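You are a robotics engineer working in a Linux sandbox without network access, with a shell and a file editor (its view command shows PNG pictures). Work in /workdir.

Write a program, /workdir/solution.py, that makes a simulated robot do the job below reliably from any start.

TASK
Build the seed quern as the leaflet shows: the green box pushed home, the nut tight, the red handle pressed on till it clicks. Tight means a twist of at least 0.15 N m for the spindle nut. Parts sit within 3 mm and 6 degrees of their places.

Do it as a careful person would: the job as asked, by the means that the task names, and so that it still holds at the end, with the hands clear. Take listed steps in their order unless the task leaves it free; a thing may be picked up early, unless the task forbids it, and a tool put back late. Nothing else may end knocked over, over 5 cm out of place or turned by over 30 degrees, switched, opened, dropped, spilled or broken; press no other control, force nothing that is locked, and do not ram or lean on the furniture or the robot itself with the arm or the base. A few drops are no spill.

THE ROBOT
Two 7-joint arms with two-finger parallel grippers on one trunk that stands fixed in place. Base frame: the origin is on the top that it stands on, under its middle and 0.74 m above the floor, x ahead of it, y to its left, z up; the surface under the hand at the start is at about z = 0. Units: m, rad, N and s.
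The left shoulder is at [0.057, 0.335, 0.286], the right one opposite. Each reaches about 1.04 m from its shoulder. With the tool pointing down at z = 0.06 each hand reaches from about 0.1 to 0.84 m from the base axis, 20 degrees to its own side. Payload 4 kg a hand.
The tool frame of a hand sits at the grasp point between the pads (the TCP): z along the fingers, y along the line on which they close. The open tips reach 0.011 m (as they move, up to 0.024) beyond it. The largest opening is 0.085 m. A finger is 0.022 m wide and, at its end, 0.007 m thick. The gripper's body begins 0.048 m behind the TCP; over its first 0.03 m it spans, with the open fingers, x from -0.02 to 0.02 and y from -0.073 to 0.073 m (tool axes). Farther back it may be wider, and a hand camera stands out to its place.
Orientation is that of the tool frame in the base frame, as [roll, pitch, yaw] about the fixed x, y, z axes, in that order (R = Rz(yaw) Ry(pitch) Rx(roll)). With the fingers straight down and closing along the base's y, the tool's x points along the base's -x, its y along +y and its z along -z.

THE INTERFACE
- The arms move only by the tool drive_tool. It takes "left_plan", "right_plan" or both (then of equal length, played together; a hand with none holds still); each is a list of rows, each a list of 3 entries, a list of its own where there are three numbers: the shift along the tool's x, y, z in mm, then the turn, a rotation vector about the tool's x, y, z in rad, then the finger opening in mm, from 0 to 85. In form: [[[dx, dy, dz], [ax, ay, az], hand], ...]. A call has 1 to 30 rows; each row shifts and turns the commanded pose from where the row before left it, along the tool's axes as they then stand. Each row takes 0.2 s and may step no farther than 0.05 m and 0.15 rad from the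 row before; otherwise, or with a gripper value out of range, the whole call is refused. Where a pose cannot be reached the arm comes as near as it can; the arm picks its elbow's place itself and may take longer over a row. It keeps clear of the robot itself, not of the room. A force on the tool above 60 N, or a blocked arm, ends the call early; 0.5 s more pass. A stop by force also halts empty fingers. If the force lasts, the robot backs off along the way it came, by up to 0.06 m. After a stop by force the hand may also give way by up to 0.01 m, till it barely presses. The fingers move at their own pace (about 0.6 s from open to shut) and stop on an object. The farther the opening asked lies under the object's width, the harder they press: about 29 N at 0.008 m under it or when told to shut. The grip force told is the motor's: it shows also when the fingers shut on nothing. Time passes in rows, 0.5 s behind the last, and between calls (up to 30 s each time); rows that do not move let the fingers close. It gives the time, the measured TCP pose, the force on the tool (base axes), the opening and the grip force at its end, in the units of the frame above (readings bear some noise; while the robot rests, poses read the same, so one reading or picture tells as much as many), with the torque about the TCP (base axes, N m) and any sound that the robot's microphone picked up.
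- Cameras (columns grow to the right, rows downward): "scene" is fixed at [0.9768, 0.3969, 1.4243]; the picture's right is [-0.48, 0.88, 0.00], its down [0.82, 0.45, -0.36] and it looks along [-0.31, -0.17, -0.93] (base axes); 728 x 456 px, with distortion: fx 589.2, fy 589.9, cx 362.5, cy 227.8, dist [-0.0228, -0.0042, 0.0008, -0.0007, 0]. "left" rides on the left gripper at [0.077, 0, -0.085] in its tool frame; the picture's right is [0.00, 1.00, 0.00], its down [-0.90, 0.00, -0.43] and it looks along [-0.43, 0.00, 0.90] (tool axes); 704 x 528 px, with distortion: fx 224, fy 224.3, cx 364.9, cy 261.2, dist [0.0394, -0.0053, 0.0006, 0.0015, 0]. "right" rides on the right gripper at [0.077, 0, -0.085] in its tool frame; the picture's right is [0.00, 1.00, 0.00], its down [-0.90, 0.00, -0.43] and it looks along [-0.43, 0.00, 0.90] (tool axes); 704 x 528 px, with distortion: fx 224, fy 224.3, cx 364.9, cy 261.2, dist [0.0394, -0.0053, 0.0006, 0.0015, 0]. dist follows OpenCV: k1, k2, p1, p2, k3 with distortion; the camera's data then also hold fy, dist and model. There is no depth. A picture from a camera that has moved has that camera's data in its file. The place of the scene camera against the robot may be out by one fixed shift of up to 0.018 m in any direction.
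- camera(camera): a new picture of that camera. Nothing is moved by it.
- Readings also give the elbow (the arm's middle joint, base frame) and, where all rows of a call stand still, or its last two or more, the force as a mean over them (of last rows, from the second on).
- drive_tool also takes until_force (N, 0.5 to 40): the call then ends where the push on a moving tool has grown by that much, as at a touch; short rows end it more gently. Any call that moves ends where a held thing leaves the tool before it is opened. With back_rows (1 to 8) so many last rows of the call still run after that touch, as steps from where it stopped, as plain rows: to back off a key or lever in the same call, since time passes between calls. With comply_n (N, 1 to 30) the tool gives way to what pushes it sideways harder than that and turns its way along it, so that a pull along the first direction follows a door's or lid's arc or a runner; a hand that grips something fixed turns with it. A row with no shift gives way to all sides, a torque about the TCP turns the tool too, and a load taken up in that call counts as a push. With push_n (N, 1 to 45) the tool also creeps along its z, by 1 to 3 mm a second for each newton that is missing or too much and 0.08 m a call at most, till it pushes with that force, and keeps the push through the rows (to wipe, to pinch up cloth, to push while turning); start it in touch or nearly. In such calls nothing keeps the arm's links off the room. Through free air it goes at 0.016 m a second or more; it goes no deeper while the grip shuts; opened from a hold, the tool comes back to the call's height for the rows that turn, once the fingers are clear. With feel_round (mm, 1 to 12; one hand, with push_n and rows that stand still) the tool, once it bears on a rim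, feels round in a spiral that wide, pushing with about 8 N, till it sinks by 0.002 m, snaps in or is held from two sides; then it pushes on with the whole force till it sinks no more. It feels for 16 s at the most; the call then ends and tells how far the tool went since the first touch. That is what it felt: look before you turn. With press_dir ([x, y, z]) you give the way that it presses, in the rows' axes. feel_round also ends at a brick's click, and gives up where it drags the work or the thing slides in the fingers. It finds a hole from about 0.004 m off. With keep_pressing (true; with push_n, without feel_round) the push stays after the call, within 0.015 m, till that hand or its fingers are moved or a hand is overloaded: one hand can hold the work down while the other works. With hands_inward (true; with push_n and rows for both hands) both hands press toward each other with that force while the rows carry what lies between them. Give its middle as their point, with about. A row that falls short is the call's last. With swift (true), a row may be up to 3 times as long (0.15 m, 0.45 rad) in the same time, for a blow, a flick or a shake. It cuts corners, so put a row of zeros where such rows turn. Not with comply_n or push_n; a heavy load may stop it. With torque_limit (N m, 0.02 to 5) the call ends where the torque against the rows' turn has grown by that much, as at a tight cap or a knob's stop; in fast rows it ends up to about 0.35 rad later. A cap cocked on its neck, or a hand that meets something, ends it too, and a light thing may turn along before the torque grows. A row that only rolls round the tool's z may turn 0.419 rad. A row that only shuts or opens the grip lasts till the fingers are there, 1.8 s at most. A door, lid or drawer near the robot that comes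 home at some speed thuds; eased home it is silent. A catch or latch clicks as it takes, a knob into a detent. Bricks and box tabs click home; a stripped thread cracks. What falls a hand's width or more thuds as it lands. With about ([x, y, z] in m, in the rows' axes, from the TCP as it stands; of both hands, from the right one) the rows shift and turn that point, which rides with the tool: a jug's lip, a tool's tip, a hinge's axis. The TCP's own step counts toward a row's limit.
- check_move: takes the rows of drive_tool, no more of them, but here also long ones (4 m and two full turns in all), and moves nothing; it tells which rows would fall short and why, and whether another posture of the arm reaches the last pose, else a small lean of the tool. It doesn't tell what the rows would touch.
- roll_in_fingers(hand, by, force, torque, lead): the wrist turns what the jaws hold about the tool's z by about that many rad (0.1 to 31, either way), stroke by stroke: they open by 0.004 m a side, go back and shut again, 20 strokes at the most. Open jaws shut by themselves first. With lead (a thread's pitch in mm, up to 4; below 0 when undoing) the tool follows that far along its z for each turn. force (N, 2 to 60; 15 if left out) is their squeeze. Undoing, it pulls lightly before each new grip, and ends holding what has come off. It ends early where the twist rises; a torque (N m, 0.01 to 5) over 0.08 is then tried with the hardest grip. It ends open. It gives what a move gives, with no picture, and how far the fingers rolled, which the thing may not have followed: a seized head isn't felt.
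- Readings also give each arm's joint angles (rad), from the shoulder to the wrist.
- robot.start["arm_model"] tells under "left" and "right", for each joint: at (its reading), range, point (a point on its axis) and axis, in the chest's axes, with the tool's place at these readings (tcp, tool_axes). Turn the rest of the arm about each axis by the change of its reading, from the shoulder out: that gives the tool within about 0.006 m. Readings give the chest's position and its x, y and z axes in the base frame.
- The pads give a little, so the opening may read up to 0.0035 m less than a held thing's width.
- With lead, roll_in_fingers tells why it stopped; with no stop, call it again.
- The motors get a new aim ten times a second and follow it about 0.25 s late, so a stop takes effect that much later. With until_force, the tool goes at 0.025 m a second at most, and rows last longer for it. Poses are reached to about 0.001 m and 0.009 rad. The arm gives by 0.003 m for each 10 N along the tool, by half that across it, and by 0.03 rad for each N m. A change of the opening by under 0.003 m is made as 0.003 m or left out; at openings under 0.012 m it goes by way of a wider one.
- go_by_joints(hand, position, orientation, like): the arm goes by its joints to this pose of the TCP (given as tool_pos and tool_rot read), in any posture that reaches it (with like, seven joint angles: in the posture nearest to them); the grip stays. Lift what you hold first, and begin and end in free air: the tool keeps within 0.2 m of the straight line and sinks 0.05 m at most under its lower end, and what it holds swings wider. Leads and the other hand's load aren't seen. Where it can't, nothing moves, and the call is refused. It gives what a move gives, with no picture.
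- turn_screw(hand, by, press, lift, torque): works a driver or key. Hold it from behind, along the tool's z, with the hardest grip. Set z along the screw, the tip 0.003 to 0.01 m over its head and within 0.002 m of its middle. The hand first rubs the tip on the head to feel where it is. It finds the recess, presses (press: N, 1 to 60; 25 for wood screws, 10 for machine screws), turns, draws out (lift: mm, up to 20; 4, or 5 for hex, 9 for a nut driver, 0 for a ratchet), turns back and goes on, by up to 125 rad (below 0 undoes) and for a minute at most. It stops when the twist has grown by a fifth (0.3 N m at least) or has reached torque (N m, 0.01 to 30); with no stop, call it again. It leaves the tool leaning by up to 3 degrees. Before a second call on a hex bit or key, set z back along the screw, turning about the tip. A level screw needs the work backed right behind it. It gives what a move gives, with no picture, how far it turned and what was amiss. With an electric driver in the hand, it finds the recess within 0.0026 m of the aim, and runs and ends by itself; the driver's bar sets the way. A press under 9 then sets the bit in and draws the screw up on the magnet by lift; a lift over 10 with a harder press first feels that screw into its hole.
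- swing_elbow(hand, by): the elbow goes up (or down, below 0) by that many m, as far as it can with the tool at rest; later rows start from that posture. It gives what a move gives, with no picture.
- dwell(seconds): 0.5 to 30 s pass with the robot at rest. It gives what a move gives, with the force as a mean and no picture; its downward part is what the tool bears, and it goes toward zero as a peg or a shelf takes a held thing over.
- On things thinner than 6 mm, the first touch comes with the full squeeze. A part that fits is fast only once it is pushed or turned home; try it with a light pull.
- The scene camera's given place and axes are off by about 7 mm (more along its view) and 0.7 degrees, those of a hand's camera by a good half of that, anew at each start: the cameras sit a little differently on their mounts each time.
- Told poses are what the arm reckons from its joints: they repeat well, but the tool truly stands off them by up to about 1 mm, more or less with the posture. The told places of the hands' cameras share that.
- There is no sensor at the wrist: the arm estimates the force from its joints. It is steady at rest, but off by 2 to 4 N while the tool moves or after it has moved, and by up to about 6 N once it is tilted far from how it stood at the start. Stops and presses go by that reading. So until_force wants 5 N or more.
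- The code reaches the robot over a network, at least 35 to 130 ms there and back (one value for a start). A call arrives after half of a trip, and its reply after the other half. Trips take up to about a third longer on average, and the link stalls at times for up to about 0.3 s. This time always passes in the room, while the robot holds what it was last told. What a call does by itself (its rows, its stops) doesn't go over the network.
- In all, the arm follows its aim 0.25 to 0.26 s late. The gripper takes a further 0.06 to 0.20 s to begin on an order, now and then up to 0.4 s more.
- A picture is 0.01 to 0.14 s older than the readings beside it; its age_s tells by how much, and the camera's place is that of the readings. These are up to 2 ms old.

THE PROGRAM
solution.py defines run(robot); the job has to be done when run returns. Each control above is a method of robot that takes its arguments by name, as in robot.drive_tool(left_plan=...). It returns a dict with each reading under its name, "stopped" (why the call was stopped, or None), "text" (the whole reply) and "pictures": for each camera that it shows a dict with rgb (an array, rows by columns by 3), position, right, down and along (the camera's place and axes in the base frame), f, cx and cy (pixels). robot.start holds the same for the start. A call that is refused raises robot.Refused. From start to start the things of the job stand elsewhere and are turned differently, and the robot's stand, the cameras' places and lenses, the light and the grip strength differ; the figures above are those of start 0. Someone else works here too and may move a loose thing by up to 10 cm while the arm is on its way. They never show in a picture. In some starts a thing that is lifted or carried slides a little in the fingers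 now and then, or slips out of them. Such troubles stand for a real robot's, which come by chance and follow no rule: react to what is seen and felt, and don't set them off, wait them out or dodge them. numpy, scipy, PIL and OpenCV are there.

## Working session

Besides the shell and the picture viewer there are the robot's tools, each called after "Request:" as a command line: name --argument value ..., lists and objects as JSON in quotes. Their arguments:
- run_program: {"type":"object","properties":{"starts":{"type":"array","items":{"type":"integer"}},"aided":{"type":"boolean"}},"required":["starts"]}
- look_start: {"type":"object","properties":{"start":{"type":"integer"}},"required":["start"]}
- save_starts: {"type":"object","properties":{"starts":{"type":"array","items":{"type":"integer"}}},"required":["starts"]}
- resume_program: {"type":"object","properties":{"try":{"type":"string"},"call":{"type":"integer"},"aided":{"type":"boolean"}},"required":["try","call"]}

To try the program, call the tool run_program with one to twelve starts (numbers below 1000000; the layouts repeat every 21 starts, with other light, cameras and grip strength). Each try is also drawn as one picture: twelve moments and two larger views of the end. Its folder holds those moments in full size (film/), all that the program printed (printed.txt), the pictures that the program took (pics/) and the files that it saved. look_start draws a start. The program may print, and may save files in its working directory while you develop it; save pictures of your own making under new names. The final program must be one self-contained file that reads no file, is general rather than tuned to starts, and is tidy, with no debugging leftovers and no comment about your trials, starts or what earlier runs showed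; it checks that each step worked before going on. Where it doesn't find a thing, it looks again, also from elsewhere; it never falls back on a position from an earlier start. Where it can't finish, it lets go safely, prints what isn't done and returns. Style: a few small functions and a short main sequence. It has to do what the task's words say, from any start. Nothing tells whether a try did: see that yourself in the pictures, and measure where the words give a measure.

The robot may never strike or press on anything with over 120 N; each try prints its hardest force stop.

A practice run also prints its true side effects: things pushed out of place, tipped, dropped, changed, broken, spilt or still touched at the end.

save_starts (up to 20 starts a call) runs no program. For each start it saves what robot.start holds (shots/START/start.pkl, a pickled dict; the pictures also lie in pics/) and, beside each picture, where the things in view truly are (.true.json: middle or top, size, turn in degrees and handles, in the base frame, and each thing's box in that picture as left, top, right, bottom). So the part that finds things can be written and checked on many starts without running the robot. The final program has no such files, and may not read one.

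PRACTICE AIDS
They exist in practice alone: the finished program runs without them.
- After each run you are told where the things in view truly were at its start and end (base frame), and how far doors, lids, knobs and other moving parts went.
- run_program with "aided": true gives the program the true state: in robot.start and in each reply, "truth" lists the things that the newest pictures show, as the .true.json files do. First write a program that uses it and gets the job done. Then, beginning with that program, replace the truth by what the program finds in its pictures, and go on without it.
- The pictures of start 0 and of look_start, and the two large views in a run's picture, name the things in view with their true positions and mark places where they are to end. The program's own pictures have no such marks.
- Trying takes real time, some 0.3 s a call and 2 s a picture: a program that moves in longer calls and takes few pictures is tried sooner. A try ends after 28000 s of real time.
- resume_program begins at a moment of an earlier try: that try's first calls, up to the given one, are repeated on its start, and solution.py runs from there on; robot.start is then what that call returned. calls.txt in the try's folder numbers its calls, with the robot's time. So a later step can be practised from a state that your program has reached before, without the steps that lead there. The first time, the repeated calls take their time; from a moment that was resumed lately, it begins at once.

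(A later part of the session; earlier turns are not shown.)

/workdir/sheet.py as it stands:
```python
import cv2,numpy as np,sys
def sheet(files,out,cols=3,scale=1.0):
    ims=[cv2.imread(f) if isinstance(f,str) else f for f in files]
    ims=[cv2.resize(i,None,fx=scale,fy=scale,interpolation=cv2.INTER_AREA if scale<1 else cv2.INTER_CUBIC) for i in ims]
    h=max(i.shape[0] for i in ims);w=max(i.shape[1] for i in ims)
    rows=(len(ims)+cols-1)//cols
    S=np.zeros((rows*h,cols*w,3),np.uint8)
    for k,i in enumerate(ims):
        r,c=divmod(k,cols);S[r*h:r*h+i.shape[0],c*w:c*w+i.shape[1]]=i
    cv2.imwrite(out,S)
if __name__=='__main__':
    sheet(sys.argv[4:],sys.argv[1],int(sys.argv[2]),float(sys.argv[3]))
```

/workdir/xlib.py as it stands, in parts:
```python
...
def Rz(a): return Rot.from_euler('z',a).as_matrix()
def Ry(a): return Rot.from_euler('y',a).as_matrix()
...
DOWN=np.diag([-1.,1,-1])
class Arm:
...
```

Request:
run_program --starts '[20]' --aided true

```text
start 20: the program ran to its end; ended at 110 s after 112 calls; force stops 0; side effects: none; picture: runs/004_start20/film.png
truly, at the start (base frame, m): quern base middle [0.477, 0.035, 0.026], turned 92.0 degrees; pillar middle [0.608, -0.045, 0.02], turned -147.0 degrees; pillar middle [0.674, -0.312, 0.045], turned -31.0 degrees; pillar middle [0.569, -0.269, 0.02], turned -91.0 degrees; pillar middle [0.558, -0.359, 0.045], turned 12.0 degrees; meal scoop box middle [0.453, 0.205, 0.026], turned 90.0 degrees; quern deck middle [0.423, -0.273, 0.047], turned -173.0 degrees; bed stone middle [0.366, 0.377, 0.036], turned -7.0 degrees; runner stone middle [0.53, 0.38, 0.027], turned 31.0 degrees; hopper middle [0.629, 0.208, 0.031], turned 56.0 degrees; spindle nut middle [0.351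, -0.019, 0.016], turned -94.0 degrees; turning handle middle [0.601, -0.144, 0.018], turned -179.0 degrees; seed quern parts board middle [0.51, 0.045, 0.011], turned 90.0 degrees; seed quern leaflet middle [0.195, 0.034, 0.133], turned 89.0 degrees
truly, at the end (base frame, m): quern base middle [0.477, 0.035, 0.026], turned 92.0 degrees; pillar middle [0.608, -0.045, 0.02], turned -147.0 degrees; pillar middle [0.674, -0.312, 0.045], turned -31.0 degrees; pillar middle [0.569, -0.269, 0.02], turned -91.0 degrees; pillar middle [0.558, -0.359, 0.045], turned 12.0 degrees; meal scoop box middle [0.453, 0.205, 0.026], turned 90.0 degrees; quern deck middle [0.423, -0.273, 0.047], turned -173.0 degrees; bed stone middle [0.366, 0.377, 0.036], turned -7.0 degrees; runner stone middle [0.53, 0.38, 0.027], turned 31.0 degrees; hopper middle [0.583, 0.289, 0.031], turned 54.0 degrees; spindle nut middle [0.351, -0.019, 0.016], turned -94.0 degrees; turning handle middle [0.601, -0.144, 0.018], turned -179.0 degrees; seed quern parts board middle [0.51, 0.045, 0.011], turned 90.0 degrees; sponge middle [0.365, 0.705, 0.156]; seed quern leaflet middle [0.195, 0.034, 0.133], turned 89.0 degrees
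.09 0.03 0.06] w 0.0851 gf 0.0 stop None
pillar right t 96.6 p [608.1 -45.6  99.6] F [-0.6  0.5  0.8] M [0.1  0.04 0.06] w 0.0851 gf 0.1 stop None
turning handle right t 100.0 p [607.9 -47.6 115.8] F [ 0.9  0.8 -1. ] M [-0.07  0.1  -0.1 ] w 0.0851 gf 0.0 stop None
turning handle right t 103.4 p [607.8 -50.5 128.2] F [-0.6 -0.1 -0.3] M [ 0.21 -0.14  0.1 ] w 0.0851 gf 0.1 stop None
turning handle right t 108.6 p [ 601.1 -144.    50.2] F [ 0.1 -0.1  2.2] M [ 0.08 -0.03 -0.09] w 0.0851 gf 0.1 stop None
[{'name': 'quern base', 'centre': [0.477, 0.035, 0.026], 'size': [0.19, 0.17, 0.034], 'yaw': 92.0, 'tilt': 0, 'foot_top_z': [0.009, 0.043]}, {'name': 'pillar', 'centre': [0.608, -0.045, 0.02], 'size': [0.022, 0.022, 0.072], 'yaw': -147.0, 'tilt': 90, 'foot_top_z': [0.007, 0.033]}, {'name': 'pillar', 'centre': [0.674, -0.312, 0.045], 'size': [0.022, 0.022, 0.072], 'yaw': -31.0, 'tilt': 0, 'foot_top_z': [0.009, 0.081]}, {'name': 'pillar', 'centre': [0.569, -0.269, 0.02], 'size': [0.022, 0.022, 0.072], 'yaw': -91.0, 'tilt': 90, 'foot_top_z': [0.005, 0.035]}, {'name': 'pillar', 'centre': [0.558, -0.359, 0.045], 'size': [0.022, 0.022, 0.072], 'yaw': 12.0, 'tilt': 0, 'foot_top_z': [0.009, 0.081]}, {'name': 'meal scoop box', 'centre': [0.453, 0.205, 0.026], 'size': [0.058, 0.166, 0.034], 'yaw': 90.0, 'tilt': 0, 'foot_top_z': [0.009, 0.043]}, {'name': 'quern deck', 'centre': [0.423, -0.273, 0.047], 'size': [0.19, 0.16, 0.076], 'yaw': -173.0, 'tilt': 0, 'foot_top_z': [0.009, 0.085]}, {'name': 'bed stone', 'centre': [0.366, 0.377, 0.036], 'size': [0.11, 0.11, 0.053], 'yaw': -7.0, 'tilt': 0, 'foot_top_z': [0.009, 0.062]}, {'name': 'runner stone', 'centre': [0.53, 0.38, 0.027], 'size': [0.11, 0.11, 0.036], 'yaw': 31.0, 'tilt': 0, 'foot_top_z': [0.009, 0.045]}, {'name': 'hopper', 'centre':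 [0.629, 0.208, 0.031], 'size': [0.068, 0.068, 0.044], 'yaw': 56.0, 'tilt': 0, 'foot_top_z': [0.009, 0.053]}, {'name': 'spindle nut', 'centre': [0.351, -0.019, 0.016], 'size': [0.03, 0.03, 0.013], 'yaw': -94.0, 'tilt': 0, 'foot_top_z': [0.009, 0.022]}, {'name': 'turning handle', 'centre': [0.601, -0.144, 0.018], 'size': [0.018, 0.018, 0.068], 'yaw': -179.0, 'tilt': 90, 'foot_top_z': [0.007, 0.029]}, {'name': 'seed quern parts board', 'centre': [0.51, 0.045, 0.011], 'size': [0.84, 0.34, 0.022], 'yaw': 90.0, 'tilt': 0, 'foot_top_z': [0.0, 0.022]}, {'name': 'seed quern leaflet', 'centre': [0.195, 0.034, 0.133], 'size': [0.42, 0.193, 0.265], 'yaw': 89.0, 'tilt': 0, 'foot_top_z': [0.0, 0.265]}]
```

```bash
cd /workdir; d=$(ls -d runs/* | tail -1); cut -c1-170 $d/printed.txt; ls $d/pics/*.png | xargs -n1 basename | tr '\n' ' '
```

```text
bed stone left t 3.9 p [385.8 377.   84.9] F [0.9 0.1 1.2] M [0.06 0.07 0.02] w 0.0851 gf 0.1 stop None
bed stone left t 8.4 p [366.2 357.6  85.6] F [ 2.7  0.4 -0.2] M [ 0.18  0.32 -0.05] w 0.0851 gf 0.2 stop None
bed stone left t 10.3 p [365.1 356.7  85.4] F [ 2.7  0.1 -0.5] M [ 0.3   0.37 -0.07] w 0.0851 gf 0.2 stop None
runner stone left t 13.9 p [365.2 354.9 149.4] F [1.8 1.2 1.1] M [-0.14  0.41 -0.17] w 0.0851 gf 0.0 stop None
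runner stone left t 17.4 p [368.8 353.4 148.3] F [ 1.3  0.9 -1.4] M [-0.09  0.27 -0.22] w 0.0851 gf 0.1 stop None
runner stone left t 23.1 p [549.6 379.7  69.2] F [ 0.6  1.7 -0.1] M [-0.15  0.11 -0.1 ] w 0.0851 gf 0.1 stop None
hopper left t 28.0 p [650.6 208.4  75.2] F [ 1.2  1.5 -1.2] M [ 0.01  0.19 -0.05] w 0.0851 gf 0.1 stop None
hopper left t 31.5 p [637.1 196.7  74.6] F [ 2.5  0.  -0.9] M [ 0.27  0.49 -0.09] w 0.0851 gf 0.1 stop None
hopper left t 33.4 p [637.2 196.8  74.9] F [ 2.6  0.1 -0.9] M [ 0.25  0.49 -0.09] w 0.0851 gf 0.0 stop None
meal scoop box left t 36.9 p [636.  199.7  93. ] F [1.6 1.3 0.7] M [-0.05  0.11 -0.05] w 0.0851 gf 0.1 stop None
meal scoop box left t 40.3 p [610.3 199.3 111.5] F [-0.4  1.3 -0.6] M [ 0.05 -0.01 -0.04] w 0.0851 gf 0.0 stop None
meal scoop box left t 45.1 p [472.8 204.2  75. ] F [-1.7 -1.1  0.7] M [ 0.26 -0.23 -0.01] w 0.0851 gf 0.0 stop None
quern base left t 49.8 p [496.8  35.2 100. ] F [0.5 0.5 0.6] M [-0.01  0.08 -0.01] w 0.0851 gf 0.1 stop None
quern base left t 54.5 p [476.   16.  100.4] F [1.3 1.1 0.1] M [ 0.03  0.26 -0.1 ] w 0.0851 gf 0.0 stop None
quern base left t 56.4 p [476.   17.3  99.9] F [ 1.6 -1.1  0.6] M [ 0.31  0.34 -0.1 ] w 0.0851 gf 0.2 stop None
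quern deck right t 64.6 p [ 443.7 -274.8  108.6] F [-1.  -0.7  1.1] M [ 0.34 -0.03  0.07] w 0.0851 gf 0.1 stop None
quern deck right t 69.9 p [ 421.4 -252.2  110. ] F [ 0.4 -2.2  1. ] M [0.54 0.13 0.12] w 0.0851 gf 0.1 stop None
quern deck right t 71.8 p [ 419.6 -251.4  110.8] F [ 0.9 -1.6  0.4] M [0.49 0.15 0.03] w 0.0851 gf 0.1 stop None
spindle nut right t 75.3 p [ 415.1 -244.   146.9] F [0.6 0.2 1.4] M [0.1  0.11 0.07] w 0.0851 gf 0.0 stop None
spindle nut right t 81.0 p [354.1   1.4  50.5] F [ 3.3 -0.6 13.4] M [ 0.1  -0.52  0.16] w 0.0866 gf 2.4 stop None
spindle nut right t 85.8 p [367.2 -18.3  38.7] F [ 0.1 -0.7  0.8] M [0.3  0.06 0.06] w 0.0851 gf 0.1 stop None
pillar right t 91.1 p [607.8 -45.  100.2] F [-0.1  0.4  1.1] M [0.14 0.01 0.04] w 0.0851 gf 0.1 stop None
pillar right t 94.7 p [607.9 -45.6  99.5] F [-0.6  0.5  0.7] M [0.09 0.03 0.06] w 0.0851 gf 0.0 stop None
pillar right t 96.6 p [608.1 -45.6  99.6] F [-0.6  0.5  0.8] M [0.1  0.04 0.06] w 0.0851 gf 0.1 stop None
turning handle right t 100.0 p [607.9 -47.6 115.8] F [ 0.9  0.8 -1. ] M [-0.07  0.1  -0.1 ] w 0.0851 gf 0.0 stop None
turning handle right t 103.4 p [607.8 -50.5 128.2] F [-0.6 -0.1 -0.3] M [ 0.21 -0.14  0.1 ] w 0.0851 gf 0.1 stop None
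turning handle right t 108.6 p [ 601.1 -144.    50.2] F [ 0.1 -0.1  2.2] M [ 0.08 -0.03 -0.09] w 0.0851 gf 0.1 stop None
[{'name': 'quern base', 'centre': [0.477, 0.035, 0.026], 'size': [0.19, 0.17, 0.034], 'yaw': 92.0, 'tilt': 0, 'foot_top_z': [0.009, 0.043]}, {'name': 'pillar', 'centre': 
000_left.png 000_right.png 000_scene.png 004_left.png 008_left.png 012_left.png 017_left.png 023_left.png 029_left.png 035_left.png 038_left.png 042_left.png 047_left.png 053_left.png 059_left.png 065_left.png 069_left.png 072_left.png 078_right.png 082_right.png 085_right.png 091_right.png 097_right.png 101_right.png 107_right.png 110_right.png 114_right.png 119_right.png 125_right.png 131_right.png 
```

```bash
cd /workdir; d=runs/004_start20/pics; python3 - <<'E'
import cv2
from sheet import sheet
d='runs/004_start20/pics/'
ims=[cv2.imread(d+n+'.png')[100:440,150:580] for n in '004_left 029_left 035_left 059_left 065_left 078_right 101_right 107_right 131_right'.split()]
sheet(ims,'v/a.png',3,1.5)
E
```

```text
(no output)
```

View /workdir/v/a.png

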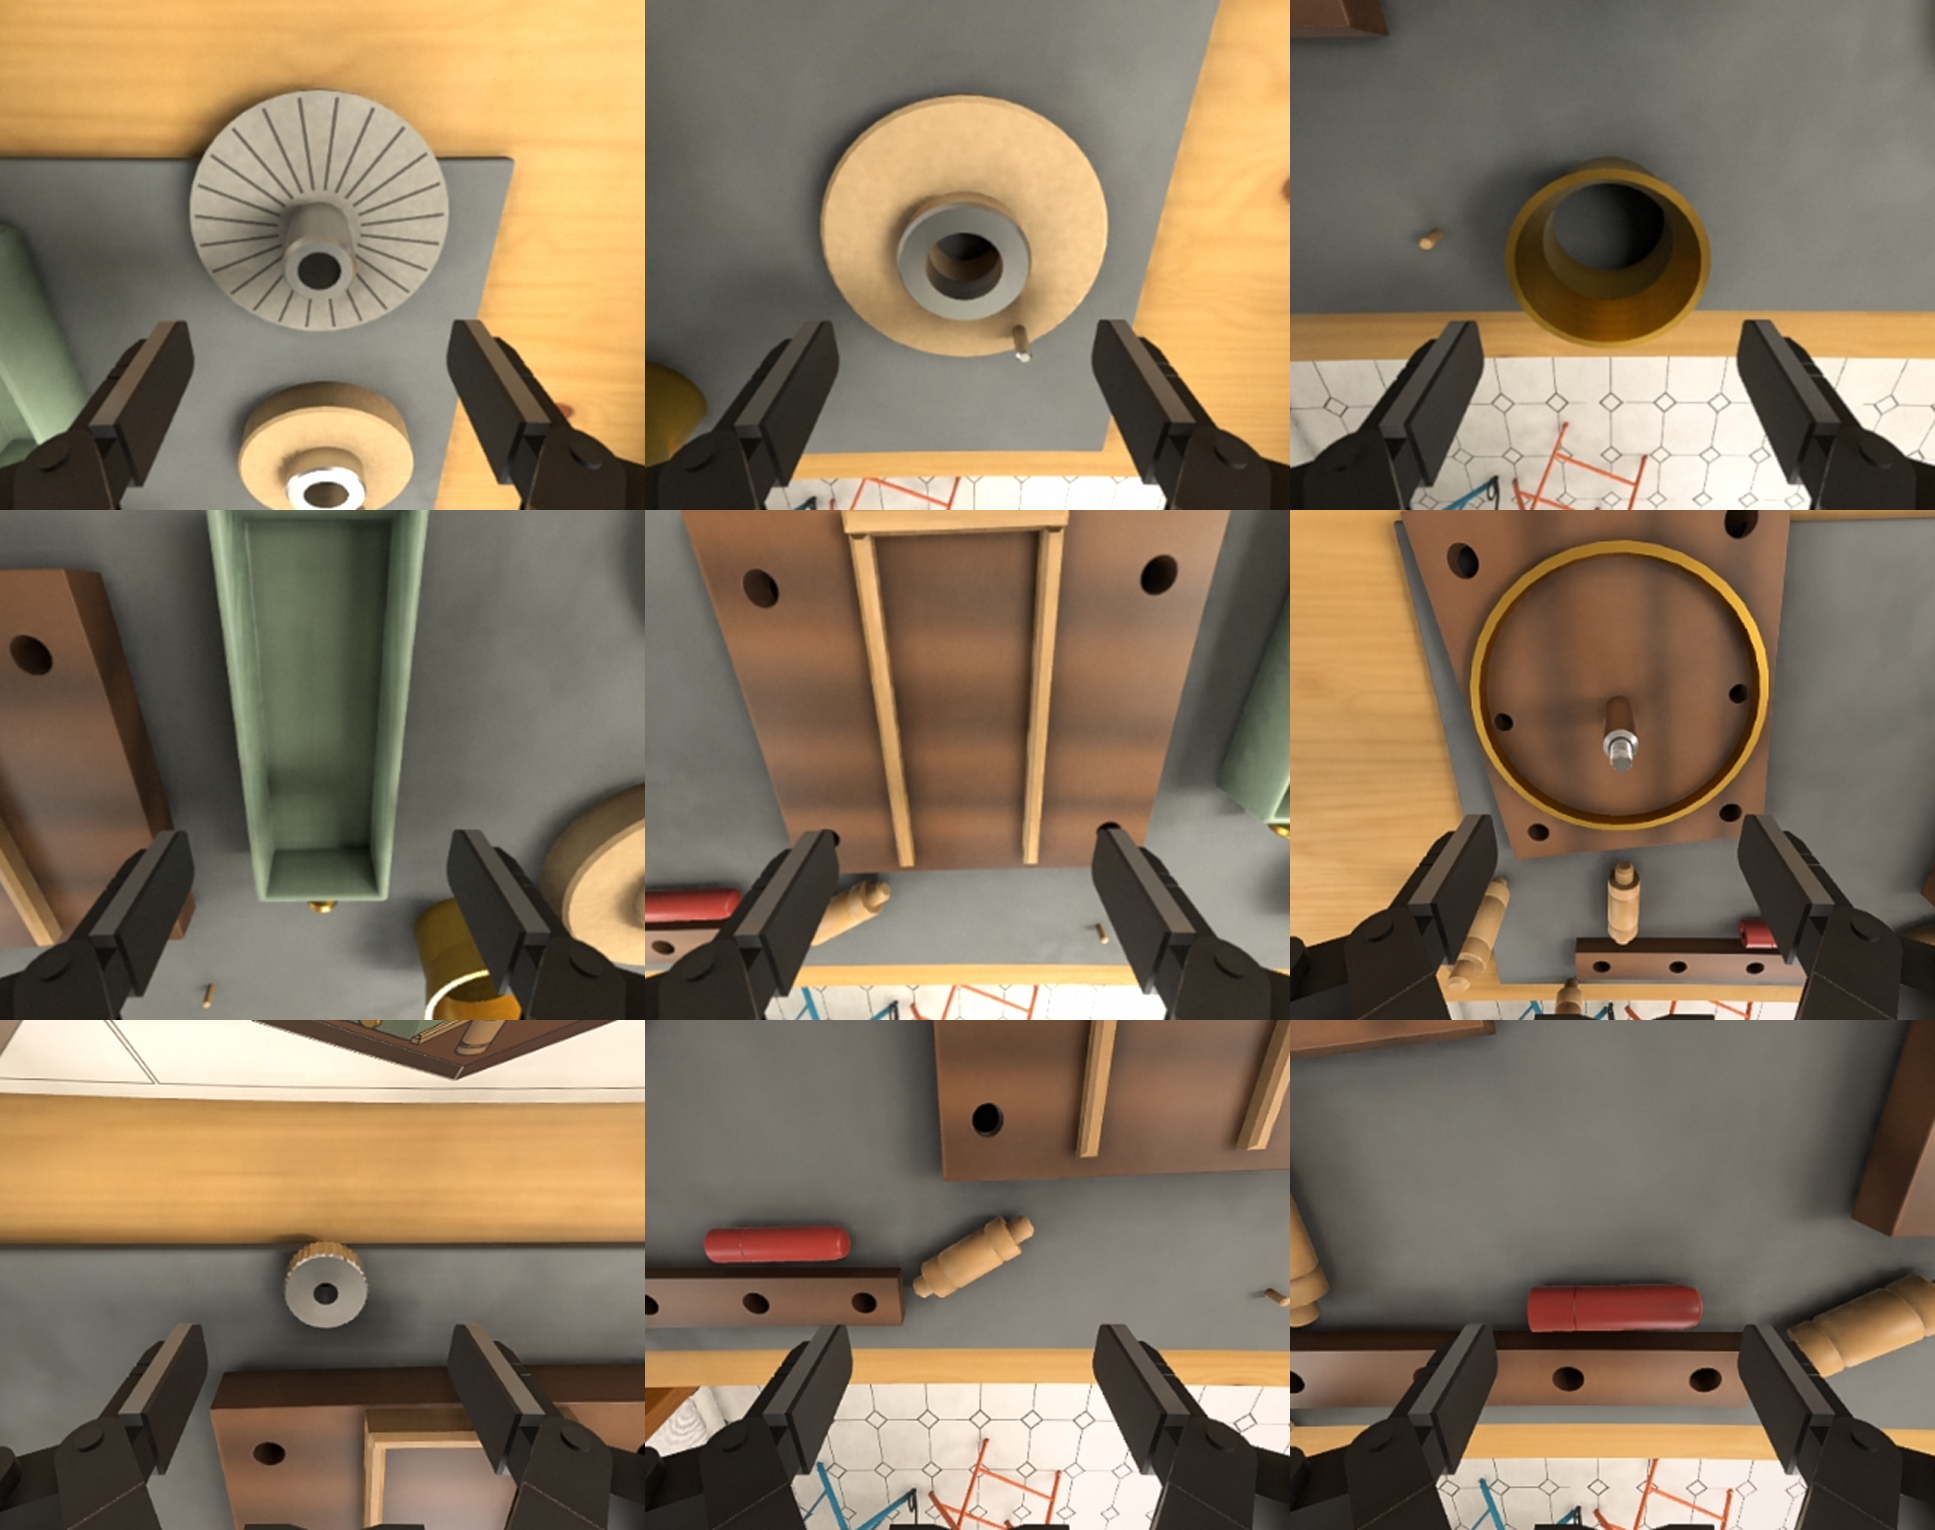

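```bash
cd /workdir; cat > main.py <<'E'
def run(robot):
    L=Arm(robot,'left');R=Arm(robot,'right')
    L.yaw=R.yaw=0;L.tilt=R.tilt=0
    T={};LOG=[]
    for t in robot.start['truth']: T.setdefault(t['name'],[]).append(t)
    def ori(yaw,tilt): return Rz(np.radians(yaw))@Ry(np.radians(tilt))@DOWN
    def go(A,p,yaw,tilt):
        n=int(max(1,np.ceil(abs(yaw-A.yaw)/100)));p0=A.p.copy();y0,t0=A.yaw,A.tilt
        for i in range(1,n+1): A.go(p0+(np.array(p)-p0)*i/n,ori(y0+(yaw-y0)*i/n,t0+(tilt-t0)*i/n))
        A.yaw,A.tilt=yaw,tilt
    def shot(A,p,yaw,tilt=0,tag=''):
        if A.p[2]<0.13: go(A,[A.p[0],A.p[1],0.13],A.yaw,A.tilt)
        go(A,[p[0],p[1],max(0.13,p[2])],yaw,tilt)
        if p[2]<0.13: go(A,p,yaw,tilt)
        robot.dwell(seconds=0.5)
        r=robot.camera(camera=A.side); print(tag,yaw,tilt,np.round(A.p-p,4),A.q,A.r['stopped'])
        LOG.append(dict(tag=tag,side=A.side,yaw=yaw,tilt=tilt,r=r))
    def around(A,name,views,k=0):
        c=np.array(T[name][k]['centre'])
        for y,t,off,z in views:
            d=Rz(np.radians(y))@[off,0,0]
            shot(A,np.array([c[0]+d[0],c[1]+d[1],z]),y,t,name)
    R.go([0.45,-0.4,0.3])
    around(L,'quern base',[(0,0,0.04,0.12),(90,0,0.04,0.12),(180,0,0.04,0.12),(270,0,0.04,0.12),(225,20,0.0,0.16),(135,-25,0.0,0.11),(180,-35,-0.07,0.09),(90,-35,-0.07,0.09)])
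    around(L,'meal scoop box',[(0,0,0.03,0.10),(90,0,0.03,0.08),(180,0,0.0,0.09),(180,-35,-0.06,0.075),(270,-35,0,0.08)])
    around(L,'bed stone',[(270,0,0.02,0.085),(180,0,0.02,0.085),(90,0,0.02,0.085),(200,-40,-0.01,0.085)])
    around(L,'runner stone',[(270,0,0.02,0.07),(180,0,0.02,0.07),(90,0,0.02,0.07),(0,0,0.02,0.07),(130,-45,-0.02,0.07)])
    around(L,'hopper',[(180,0,0.02,0.075),(90,0,0.02,0.075),(0,0,0.02,0.075),(180,-45,-0.02,0.075)])
    go(L,[0.5,0.25,0.2],90,0);go(L,[0.45,0.4,0.3],90,0)
    around(R,'quern deck',[(0,0,0.04,0.13),(-90,0,0.04,0.13),(-180,0,0.04,0.13),(-270,0,0.04,0.13),(-200,-45,-0.0,0.115),(-130,20,0.0,0.13)])
    around(R,'spindle nut',[(-180,0,0.01,0.05),(-90,0,0.01,0.05),(-180,-40,0.0,0.05)])
    around(R,'pillar',[(-180,0,-0.01,0.105),(-180,-45,-0.03,0.09),(-90,-30,-0.01,0.105),(-270,-30,-0.01,0.105)],k=2)
    around(R,'turning handle',[(-180,0,0.01,0.06),(-90,0,0.01,0.06),(-270,0,0.01,0.06),(-210,-30,0,0.07)])
    around(R,'quern base',[(0,0,0.04,0.12),(-90,0,0.04,0.12),(-180,0,0.04,0.12),(-270,0,0.04,0.12),(-225,20,0.0,0.16),(-135,-25,0.0,0.11)])
    pickle.dump(LOG,open('scan.pkl','wb'))
E
cat xlib.py main.py > solution.py
```

```text
(no output)
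```

Request:
run_program --starts '[0]' --aided true

```text
start 0: the program ran to its end; ended at 307 s after 241 calls; force stops 0; side effects: none; picture: runs/005_start0/film.png
truly, at the start (base frame, m): quern base middle [0.483, 0.117, 0.026], turned 89.0 degrees; pillar middle [0.579, -0.281, 0.045], turned -55.0 degrees; pillar middle [0.495, -0.262, 0.045], turned 1.0 degrees; pillar middle [0.679, -0.066, 0.045], turned -71.0 degrees; pillar middle [0.644, -0.28, 0.045], turned 98.0 degrees; meal scoop box middle [0.47, 0.266, 0.026], turned 89.0 degrees; quern deck middle [0.482, -0.125, 0.047], turned 156.0 degrees; bed stone middle [0.376, 0.472, 0.036], turned -136.0 degrees; runner stone middle [0.562, 0.447, 0.027], turned 105.0 degrees; hopper middle [0.634, 0.275, 0.031], turned -32.0 degrees; spindle nut middle [0.649, 0.016, 0.016], turned 32.0 degrees; turning handle middle [0.37, 0.143, 0.018], turned 63.0 degrees; seed quern parts board middle [0.517, 0.114, 0.011], turned 89.0 degrees; seed quern leaflet middle [0.188, 0.022, 0.133], turned 93.0 degrees
truly, at the end (base frame, m): quern base middle [0.483, 0.117, 0.026], turned 89.0 degrees; pillar middle [0.579, -0.281, 0.045], turned -55.0 degrees; pillar middle [0.495, -0.262, 0.045], turned 1.0 degrees; pillar middle [0.679, -0.066, 0.045], turned -71.0 degrees; pillar middle [0.644, -0.28, 0.045], turned 98.0 degrees; meal scoop box middle [0.47, 0.266, 0.026], turned 89.0 degrees; quern deck middle [0.482, -0.125, 0.047], turned 156.0 degrees; bed stone middle [0.376, 0.472, 0.036], turned -136.0 degrees; runner stone middle [0.562, 0.447, 0.027], turned 105.0 degrees; hopper middle [0.634, 0.275, 0.031], turned -32.0 degrees; spindle nut middle [0.649, 0.016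, 0.016], turned 32.0 degrees; turning handle middle [0.37, 0.143, 0.018], turned 63.0 degrees; seed quern parts board middle [0.517, 0.114, 0.011], turned 89.0 degrees; seed quern leaflet middle [0.188, 0.022, 0.133], turned 93.0 degrees; sponge middle [0.365, 0.755, 0.156]
321  0.995  1.281] None
hopper 0 0 [-0.0005 -0.0009  0.0008] [-0.222  1.007 -0.688  1.208  0.632  1.136  2.648] None
hopper 180 -45 [-0.0021  0.0002  0.0531] [0.267 1.335 0.344 0.206 0.005 2.051 0.848] None
quern deck 0 0 [-0.0001 -0.0008  0.    ] [ 0.014  0.75  -0.688  1.545  0.527  1.035  2.3  ] None
quern deck -90 0 [0.0004 0.0003 0.0001] [ 0.168  0.565 -0.3    1.74   0.209  0.867  1.014] None
quern deck -180 0 [-0.0003  0.0011 -0.0005] [ 0.567  0.508  0.108  1.817 -0.073  0.826 -0.428] None
quern deck -270 0 [ 0.     -0.0001  0.0005] [ 0.867  0.639  0.543  1.648 -0.386  0.955 -1.754] None
quern deck -200 -45 [-0.0002  0.0006 -0.0009] [ 0.218  1.068  0.031  1.023 -0.405  1.752 -0.464] None
quern deck -130 20 [-0.0008 -0.0004 -0.0003] [ 0.112  0.463 -0.298  2.025 -0.105  0.37   0.602] None
spindle nut -180 0 [0.0014 0.0002 0.0004] [ 0.592  1.124  0.169  0.801 -0.164  1.225 -0.461] None
spindle nut -90 0 [-0.0007 -0.0001  0.0009] [ 0.494  1.134 -0.073  0.775  0.073  1.234  1.021] None
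spindle nut -180 -40 [-0.0023 -0.0093  0.0776] [ 0.524  1.351  0.014  0.04  -0.002  1.892  0.757] None
pillar -180 0 [-0.0004 -0.0001  0.0005] [ 0.436  1.094  0.143  0.681 -0.131  1.375 -0.346] None
pillar -180 -45 [-0.0185 -0.001   0.0389] [ 0.374  1.337  0.155  0.059 -0.208  1.864 -0.377] None
pillar -90 -30 [ 0.0068 -0.0119  0.0226] [ 0.379  1.347  0.162  0.044 -0.206  1.887 -0.325] None
pillar -270 -30 [0.0001 0.0002 0.    ] [ 0.278  0.983  0.269  1.091 -0.824  1.159 -1.333] None
turning handle -180 0 [-0.0002  0.0001  0.0002] [ 1.1    0.845  0.178  1.405 -0.175  0.908 -0.873] None
turning handle -90 0 [0.0005 0.0006 0.    ] [ 0.866  0.853 -0.204  1.403  0.197  0.904  0.443] None
turning handle -270 0 [-0.0006 -0.0011 -0.0002] [ 1.281  0.918  0.546  1.354 -0.511  1.016 -2.203] None
turning handle -210 -30 [-0.0004  0.0008 -0.0007] [ 0.759  0.963  0.068  1.253 -0.599  1.194 -0.932] None
quern base 0 0 [0.0002 0.0001 0.0003] [ 0.607  1.004 -0.426  0.909  0.368  1.293  2.185] None
quern base -90 0 [-0.0005 -0.     -0.0005] [ 0.721  0.826 -0.096  1.223  0.087  1.1    0.745] None
quern base -180 0 [-0.0004  0.0006 -0.0002] [ 1.009  0.831  0.288  1.227 -0.229  1.115 -0.705] None
quern base -270 0 [-0.0002  0.0001  0.0007] [ 1.093  1.007  0.634  0.939 -0.541  1.332 -2.147] None
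quern base -225 20 [-0.0006  0.0007  0.0003] [ 1.251  0.955  0.668  1.002 -0.183  1.323 -1.553] None
quern base -135 -25 [-0.0007 -0.0017  0.0218] [ 0.817  1.332  0.208  0.115 -0.209  2.053 -0.216] None
```

```bash
cd /workdir; d=$(ls -d runs/* | tail -1); cut -c1-170 $d/printed.txt; ls $d
```

```text
quern base 0 0 [0.     0.0004 0.0004] [-0.042  0.833 -0.845  1.534  0.675  1.086  2.176] None
quern base 90 0 [-0.0006  0.0002  0.0004] [ 0.079  0.616 -0.464  1.737  0.346  0.869  0.88 ] None
quern base 180 0 [-0.0001  0.0009 -0.0012] [ 0.471  0.536 -0.047  1.81   0.037  0.801 -0.538] None
quern base 270 0 [-0.0006 -0.     -0.0003] [ 0.773  0.644  0.37   1.628 -0.272  0.922 -1.874] None
quern base 225 20 [ 0.0002 -0.0004  0.    ] [ 0.948  0.532  0.386  1.754  0.199  0.834 -1.531] None
quern base 135 -25 [-0.0004 -0.0001  0.0008] [ 0.459  0.901 -0.155  1.204  0.211  1.478  0.134] None
quern base 180 -35 [-0.0004  0.0002 -0.0008] [ 0.288  1.248 -0.07   0.574 -0.129  1.901 -0.335] None
quern base 90 -35 [ 0.0002 -0.0001  0.0008] [ 0.766  1.019 -0.133  1.103  0.494  1.531  0.553] None
meal scoop box 0 0 [-0.0004 -0.0006 -0.0004] [-0.414  0.784 -0.906  1.787  0.752  0.958  2.323] None
meal scoop box 90 0 [-0.0001 -0.0003  0.0004] [-0.258  0.625 -0.49   1.925  0.44   0.7    1.075] None
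meal scoop box 180 0 [-0.0005  0.0001 -0.0001] [ 0.082  0.553 -0.105  1.916  0.096  0.679 -0.243] None
meal scoop box 180 -35 [-0.0003 -0.0011 -0.0003] [ 0.059  1.108 -0.098  0.958  0.012  1.693 -0.138] None
meal scoop box 270 -35 [ 0.0003 -0.001  -0.0005] [-0.286  0.703 -0.023  1.927 -0.789  0.869 -0.667] None
bed stone 270 0 [-0.0002 -0.0001 -0.0003] [-0.138  0.45   0.3    2.178 -0.237  0.546 -0.955] None
bed stone 180 0 [-0.0001 -0.001  -0.0007] [-0.469  0.431 -0.024  2.203  0.017  0.511  0.433] None
bed stone 90 0 [-0.0005 -0.0008 -0.0003] [-0.759  0.506 -0.382  2.107  0.335  0.59   1.705] None
bed stone 200 -40 [-0.0004 -0.0001 -0.0012] [-0.333  0.913  0.115  1.447 -0.035  1.485  0.099] None
runner stone 270 0 [-0.0006  0.0001 -0.0011] [ 0.051  0.764  0.405  1.606 -0.377  0.85  -1.065] None
runner stone 180 0 [ 0.0007 -0.0009  0.    ] [-0.23   0.716  0.021  1.646 -0.03   0.782  0.262] None
runner stone 90 0 [-0.0008  0.     -0.0006] [-0.478  0.794 -0.354  1.548  0.333  0.862  1.573] None
runner stone 0 0 [ 0.0003 -0.0006  0.0001] [-0.609  0.916 -0.721  1.478  0.675  1.007  2.855] None
runner stone 130 -45 [0.0012 0.0001 0.    ] [0.122 1.176 0.068 0.922 0.466 1.639 0.677] None
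hopper 180 0 [-0.0006 -0.0003 -0.0009] [ 0.112  0.817  0.024  1.401 -0.023  0.927 -0.084] None
hopper 90 0 [ 0.0004 -0.0006  0.0007] [-0.119  0.883 -0.346  1.314  0.321  0.995  1.281] None
hopper 0 0 [-0.0005 -0.0009  0.0008] [-0.222  1.007 -0.688  1.208  0.632  1.136  2.648] None
hopper 180 -45 [-0.0021  0.0002  0.0531] [0.267 1.335 0.344 0.206 0.005 2.051 0.848] None
quern deck 0 0 [-0.0001 -0.0008  0.    ] [ 0.014  0.75  -0.688  1.545  0.527  1.035  2.3  ] None
quern deck -90 0 [0.0004 0.0003 0.0001] [ 0.168  0.565 -0.3    1.74   0.209  0.867  1.014] None
quern deck -180 0 [-0.0003  0.0011 -0.0005] [ 0.567  0.508  0.108  1.817 -0.073  0.826 -0.428] None
quern deck -270 0 [ 0.     -0.0001  0.0005] [ 0.867  0.639  0.543  1.648 -0.386  0.955 -1.754] None
quern deck -200 -45 [-0.0002  0.0006 -0.0009] [ 0.218  1.068  0.031  1.023 -0.405  1.752 -0.464] None
quern deck -130 20 [-0.0008 -0.0004 -0.0003] [ 0.112  0.463 -0.298  2.025 -0.105  0.37   0.602] None
spindle nut -180 0 [0.0014 0.0002 0.0004] [ 0.592  1.124  0.169  0.801 -0.164  1.225 -0.461] None
spindle nut -90 0 [-0.0007 -0.0001  0.0009] [ 0.494  1.134 -0.073  0.775  0.073  1.234  1.021] None
spindle nut -180 -40 [-0.0023 -0.0093  0.0776] [ 0.524  1.351  0.014  0.04  -0.002  1.892  0.757] None
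pillar -180 0 [-0.0004 -0.0001  0.0005] [ 0.436  1.094  0.143  0.681 -0.131  1.375 -0.346] None
pillar -180 -45 [-0.0185 -0.001   0.0389] [ 0.374  1.337  0.155  0.059 -0.208  1.864 -0.377] None
pillar -90 -30 [ 0.0068 -0.0119  0.0226] [ 0.379  1.347  0.162  0.044 -0.206  1.887 -0.325] None
pillar -270 -30 [0.0001 0.0002 0.    ] [ 0.278  0.983  0.269  1.091 -0.824  1.159 -1.333] None
turning handle -180 0 [-0.0002  0.0001  0.0002] [ 1.1    0.845  0.178  1.405 -0.175  0.908 -0.873] None
turning handle -90 0 [0.0005 0.0006 0.    ] [ 0.866  0.853 -0.204  1.403  0.197  0.904  0.443] None
turning handle -270 0 [-0.0006 -0.0011 -0.0002] [ 1.281  0.918  0.546  1.354 -0.511  1.016 -2.203] None
turning handle -210 -30 [-0.0004  0.0008 -0.0007] [ 0.759  0.963  0.068  1.253 -0.599  1.194 -0.932] None
quern base 0 0 [0.0002 0.0001 0.0003] [ 0.607  1.004 -0.426  0.909  0.368  1.293  2.185] None
quern base -90 0 [-0.0005 -0.     -0.0005] [ 0.721  0.826 -0.096  1.223  0.087  1.1    0.745] None
quern base -180 0 [-0.0004  0.0006 -0.0002] [ 1.009  0.831  0.288  1.227 -0.229  1.115 -0.705] None
quern base -270 0 [-0.0002  0.0001  0.0007] [ 1.093  1.007  0.634  0.939 -0.541  1.332 -2.147] None
quern base -225 20 [-0.0006  0.0007  0.0003] [ 1.251  0.955  0.668  1.002 -0.183  1.323 -1.553] None
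quern base -135 -25 [-0.0007 -0.0017  0.0218] [ 0.817  1.332  0.208  0.115 -0.209  2.053 -0.216] None
calls.txt
film
film.png
pics
printed.txt
scan.pkl
solution.py
```

```bash
cd /workdir; python3 - <<'E'
import cv2,pickle
from sheet import sheet
L=pickle.load(open('runs/005_start0/scan.pkl','rb'))
print([(i,l['tag'][:8],l['yaw'],l['tilt']) for i,l in enumerate(L)])
print(L[0]['r']['pictures']['left']['position'],L[0]['r']['pictures']['left']['right'])
ims=[L[i]['r']['pictures'][L[i]['side']]['rgb'][110:400,170:560,::-1] for i in (6,7,11,12,16,21,25,30,34,36,38,42)]
sheet(ims,'v/a.png',3,1.7)
E
```

```text
[(0, 'quern ba', 0, 0), (1, 'quern ba', 90, 0), (2, 'quern ba', 180, 0), (3, 'quern ba', 270, 0), (4, 'quern ba', 225, 20), (5, 'quern ba', 135, -25), (6, 'quern ba', 180, -35), (7, 'quern ba', 90, -35), (8, 'meal sco', 0, 0), (9, 'meal sco', 90, 0), (10, 'meal sco', 180, 0), (11, 'meal sco', 180, -35), (12, 'meal sco', 270, -35), (13, 'bed ston', 270, 0), (14, 'bed ston', 180, 0), (15, 'bed ston', 90, 0), (16, 'bed ston', 200, -40), (17, 'runner s', 270, 0), (18, 'runner s', 180, 0), (19, 'runner s', 90, 0), (20, 'runner s', 0, 0), (21, 'runner s', 130, -45), (22, 'hopper', 180, 0), (23, 'hopper', 90, 0), (24, 'hopper', 0, 0), (25, 'hopper', 180, -45), (26, 'quern de', 0, 0), (27, 'quern de', -90, 0), (28, 'quern de', -180, 0), (29, 'quern de', -270, 0), (30, 'quern de', -200, -45), (31, 'quern de', -130, 20), (32, 'spindle ', -180, 0), (33, 'spindle ', -90, 0), (34, 'spindle ', -180, -40), (35, 'pillar', -180, 0), (36, 'pillar', -180, -45), (37, 'pillar', -90, -30), (38, 'pillar', -270, -30), (39, 'turning ', -180, 0), (40, 'turning ', -90, 0), (41, 'turning ', -270, 0), (42, 'turning ', -210, -30), (43, 'quern ba', 0, 0), (44, 'quern ba', -90, 0), (45, 'quern ba',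 -180, 0), (46, 'quern ba', -270, 0), (47, 'quern ba', -225, 20), (48, 'quern ba', -135, -25)]
[0.4456 0.1168 0.2048] [-8.0e-04  1.0e+00 -1.7e-03]
```

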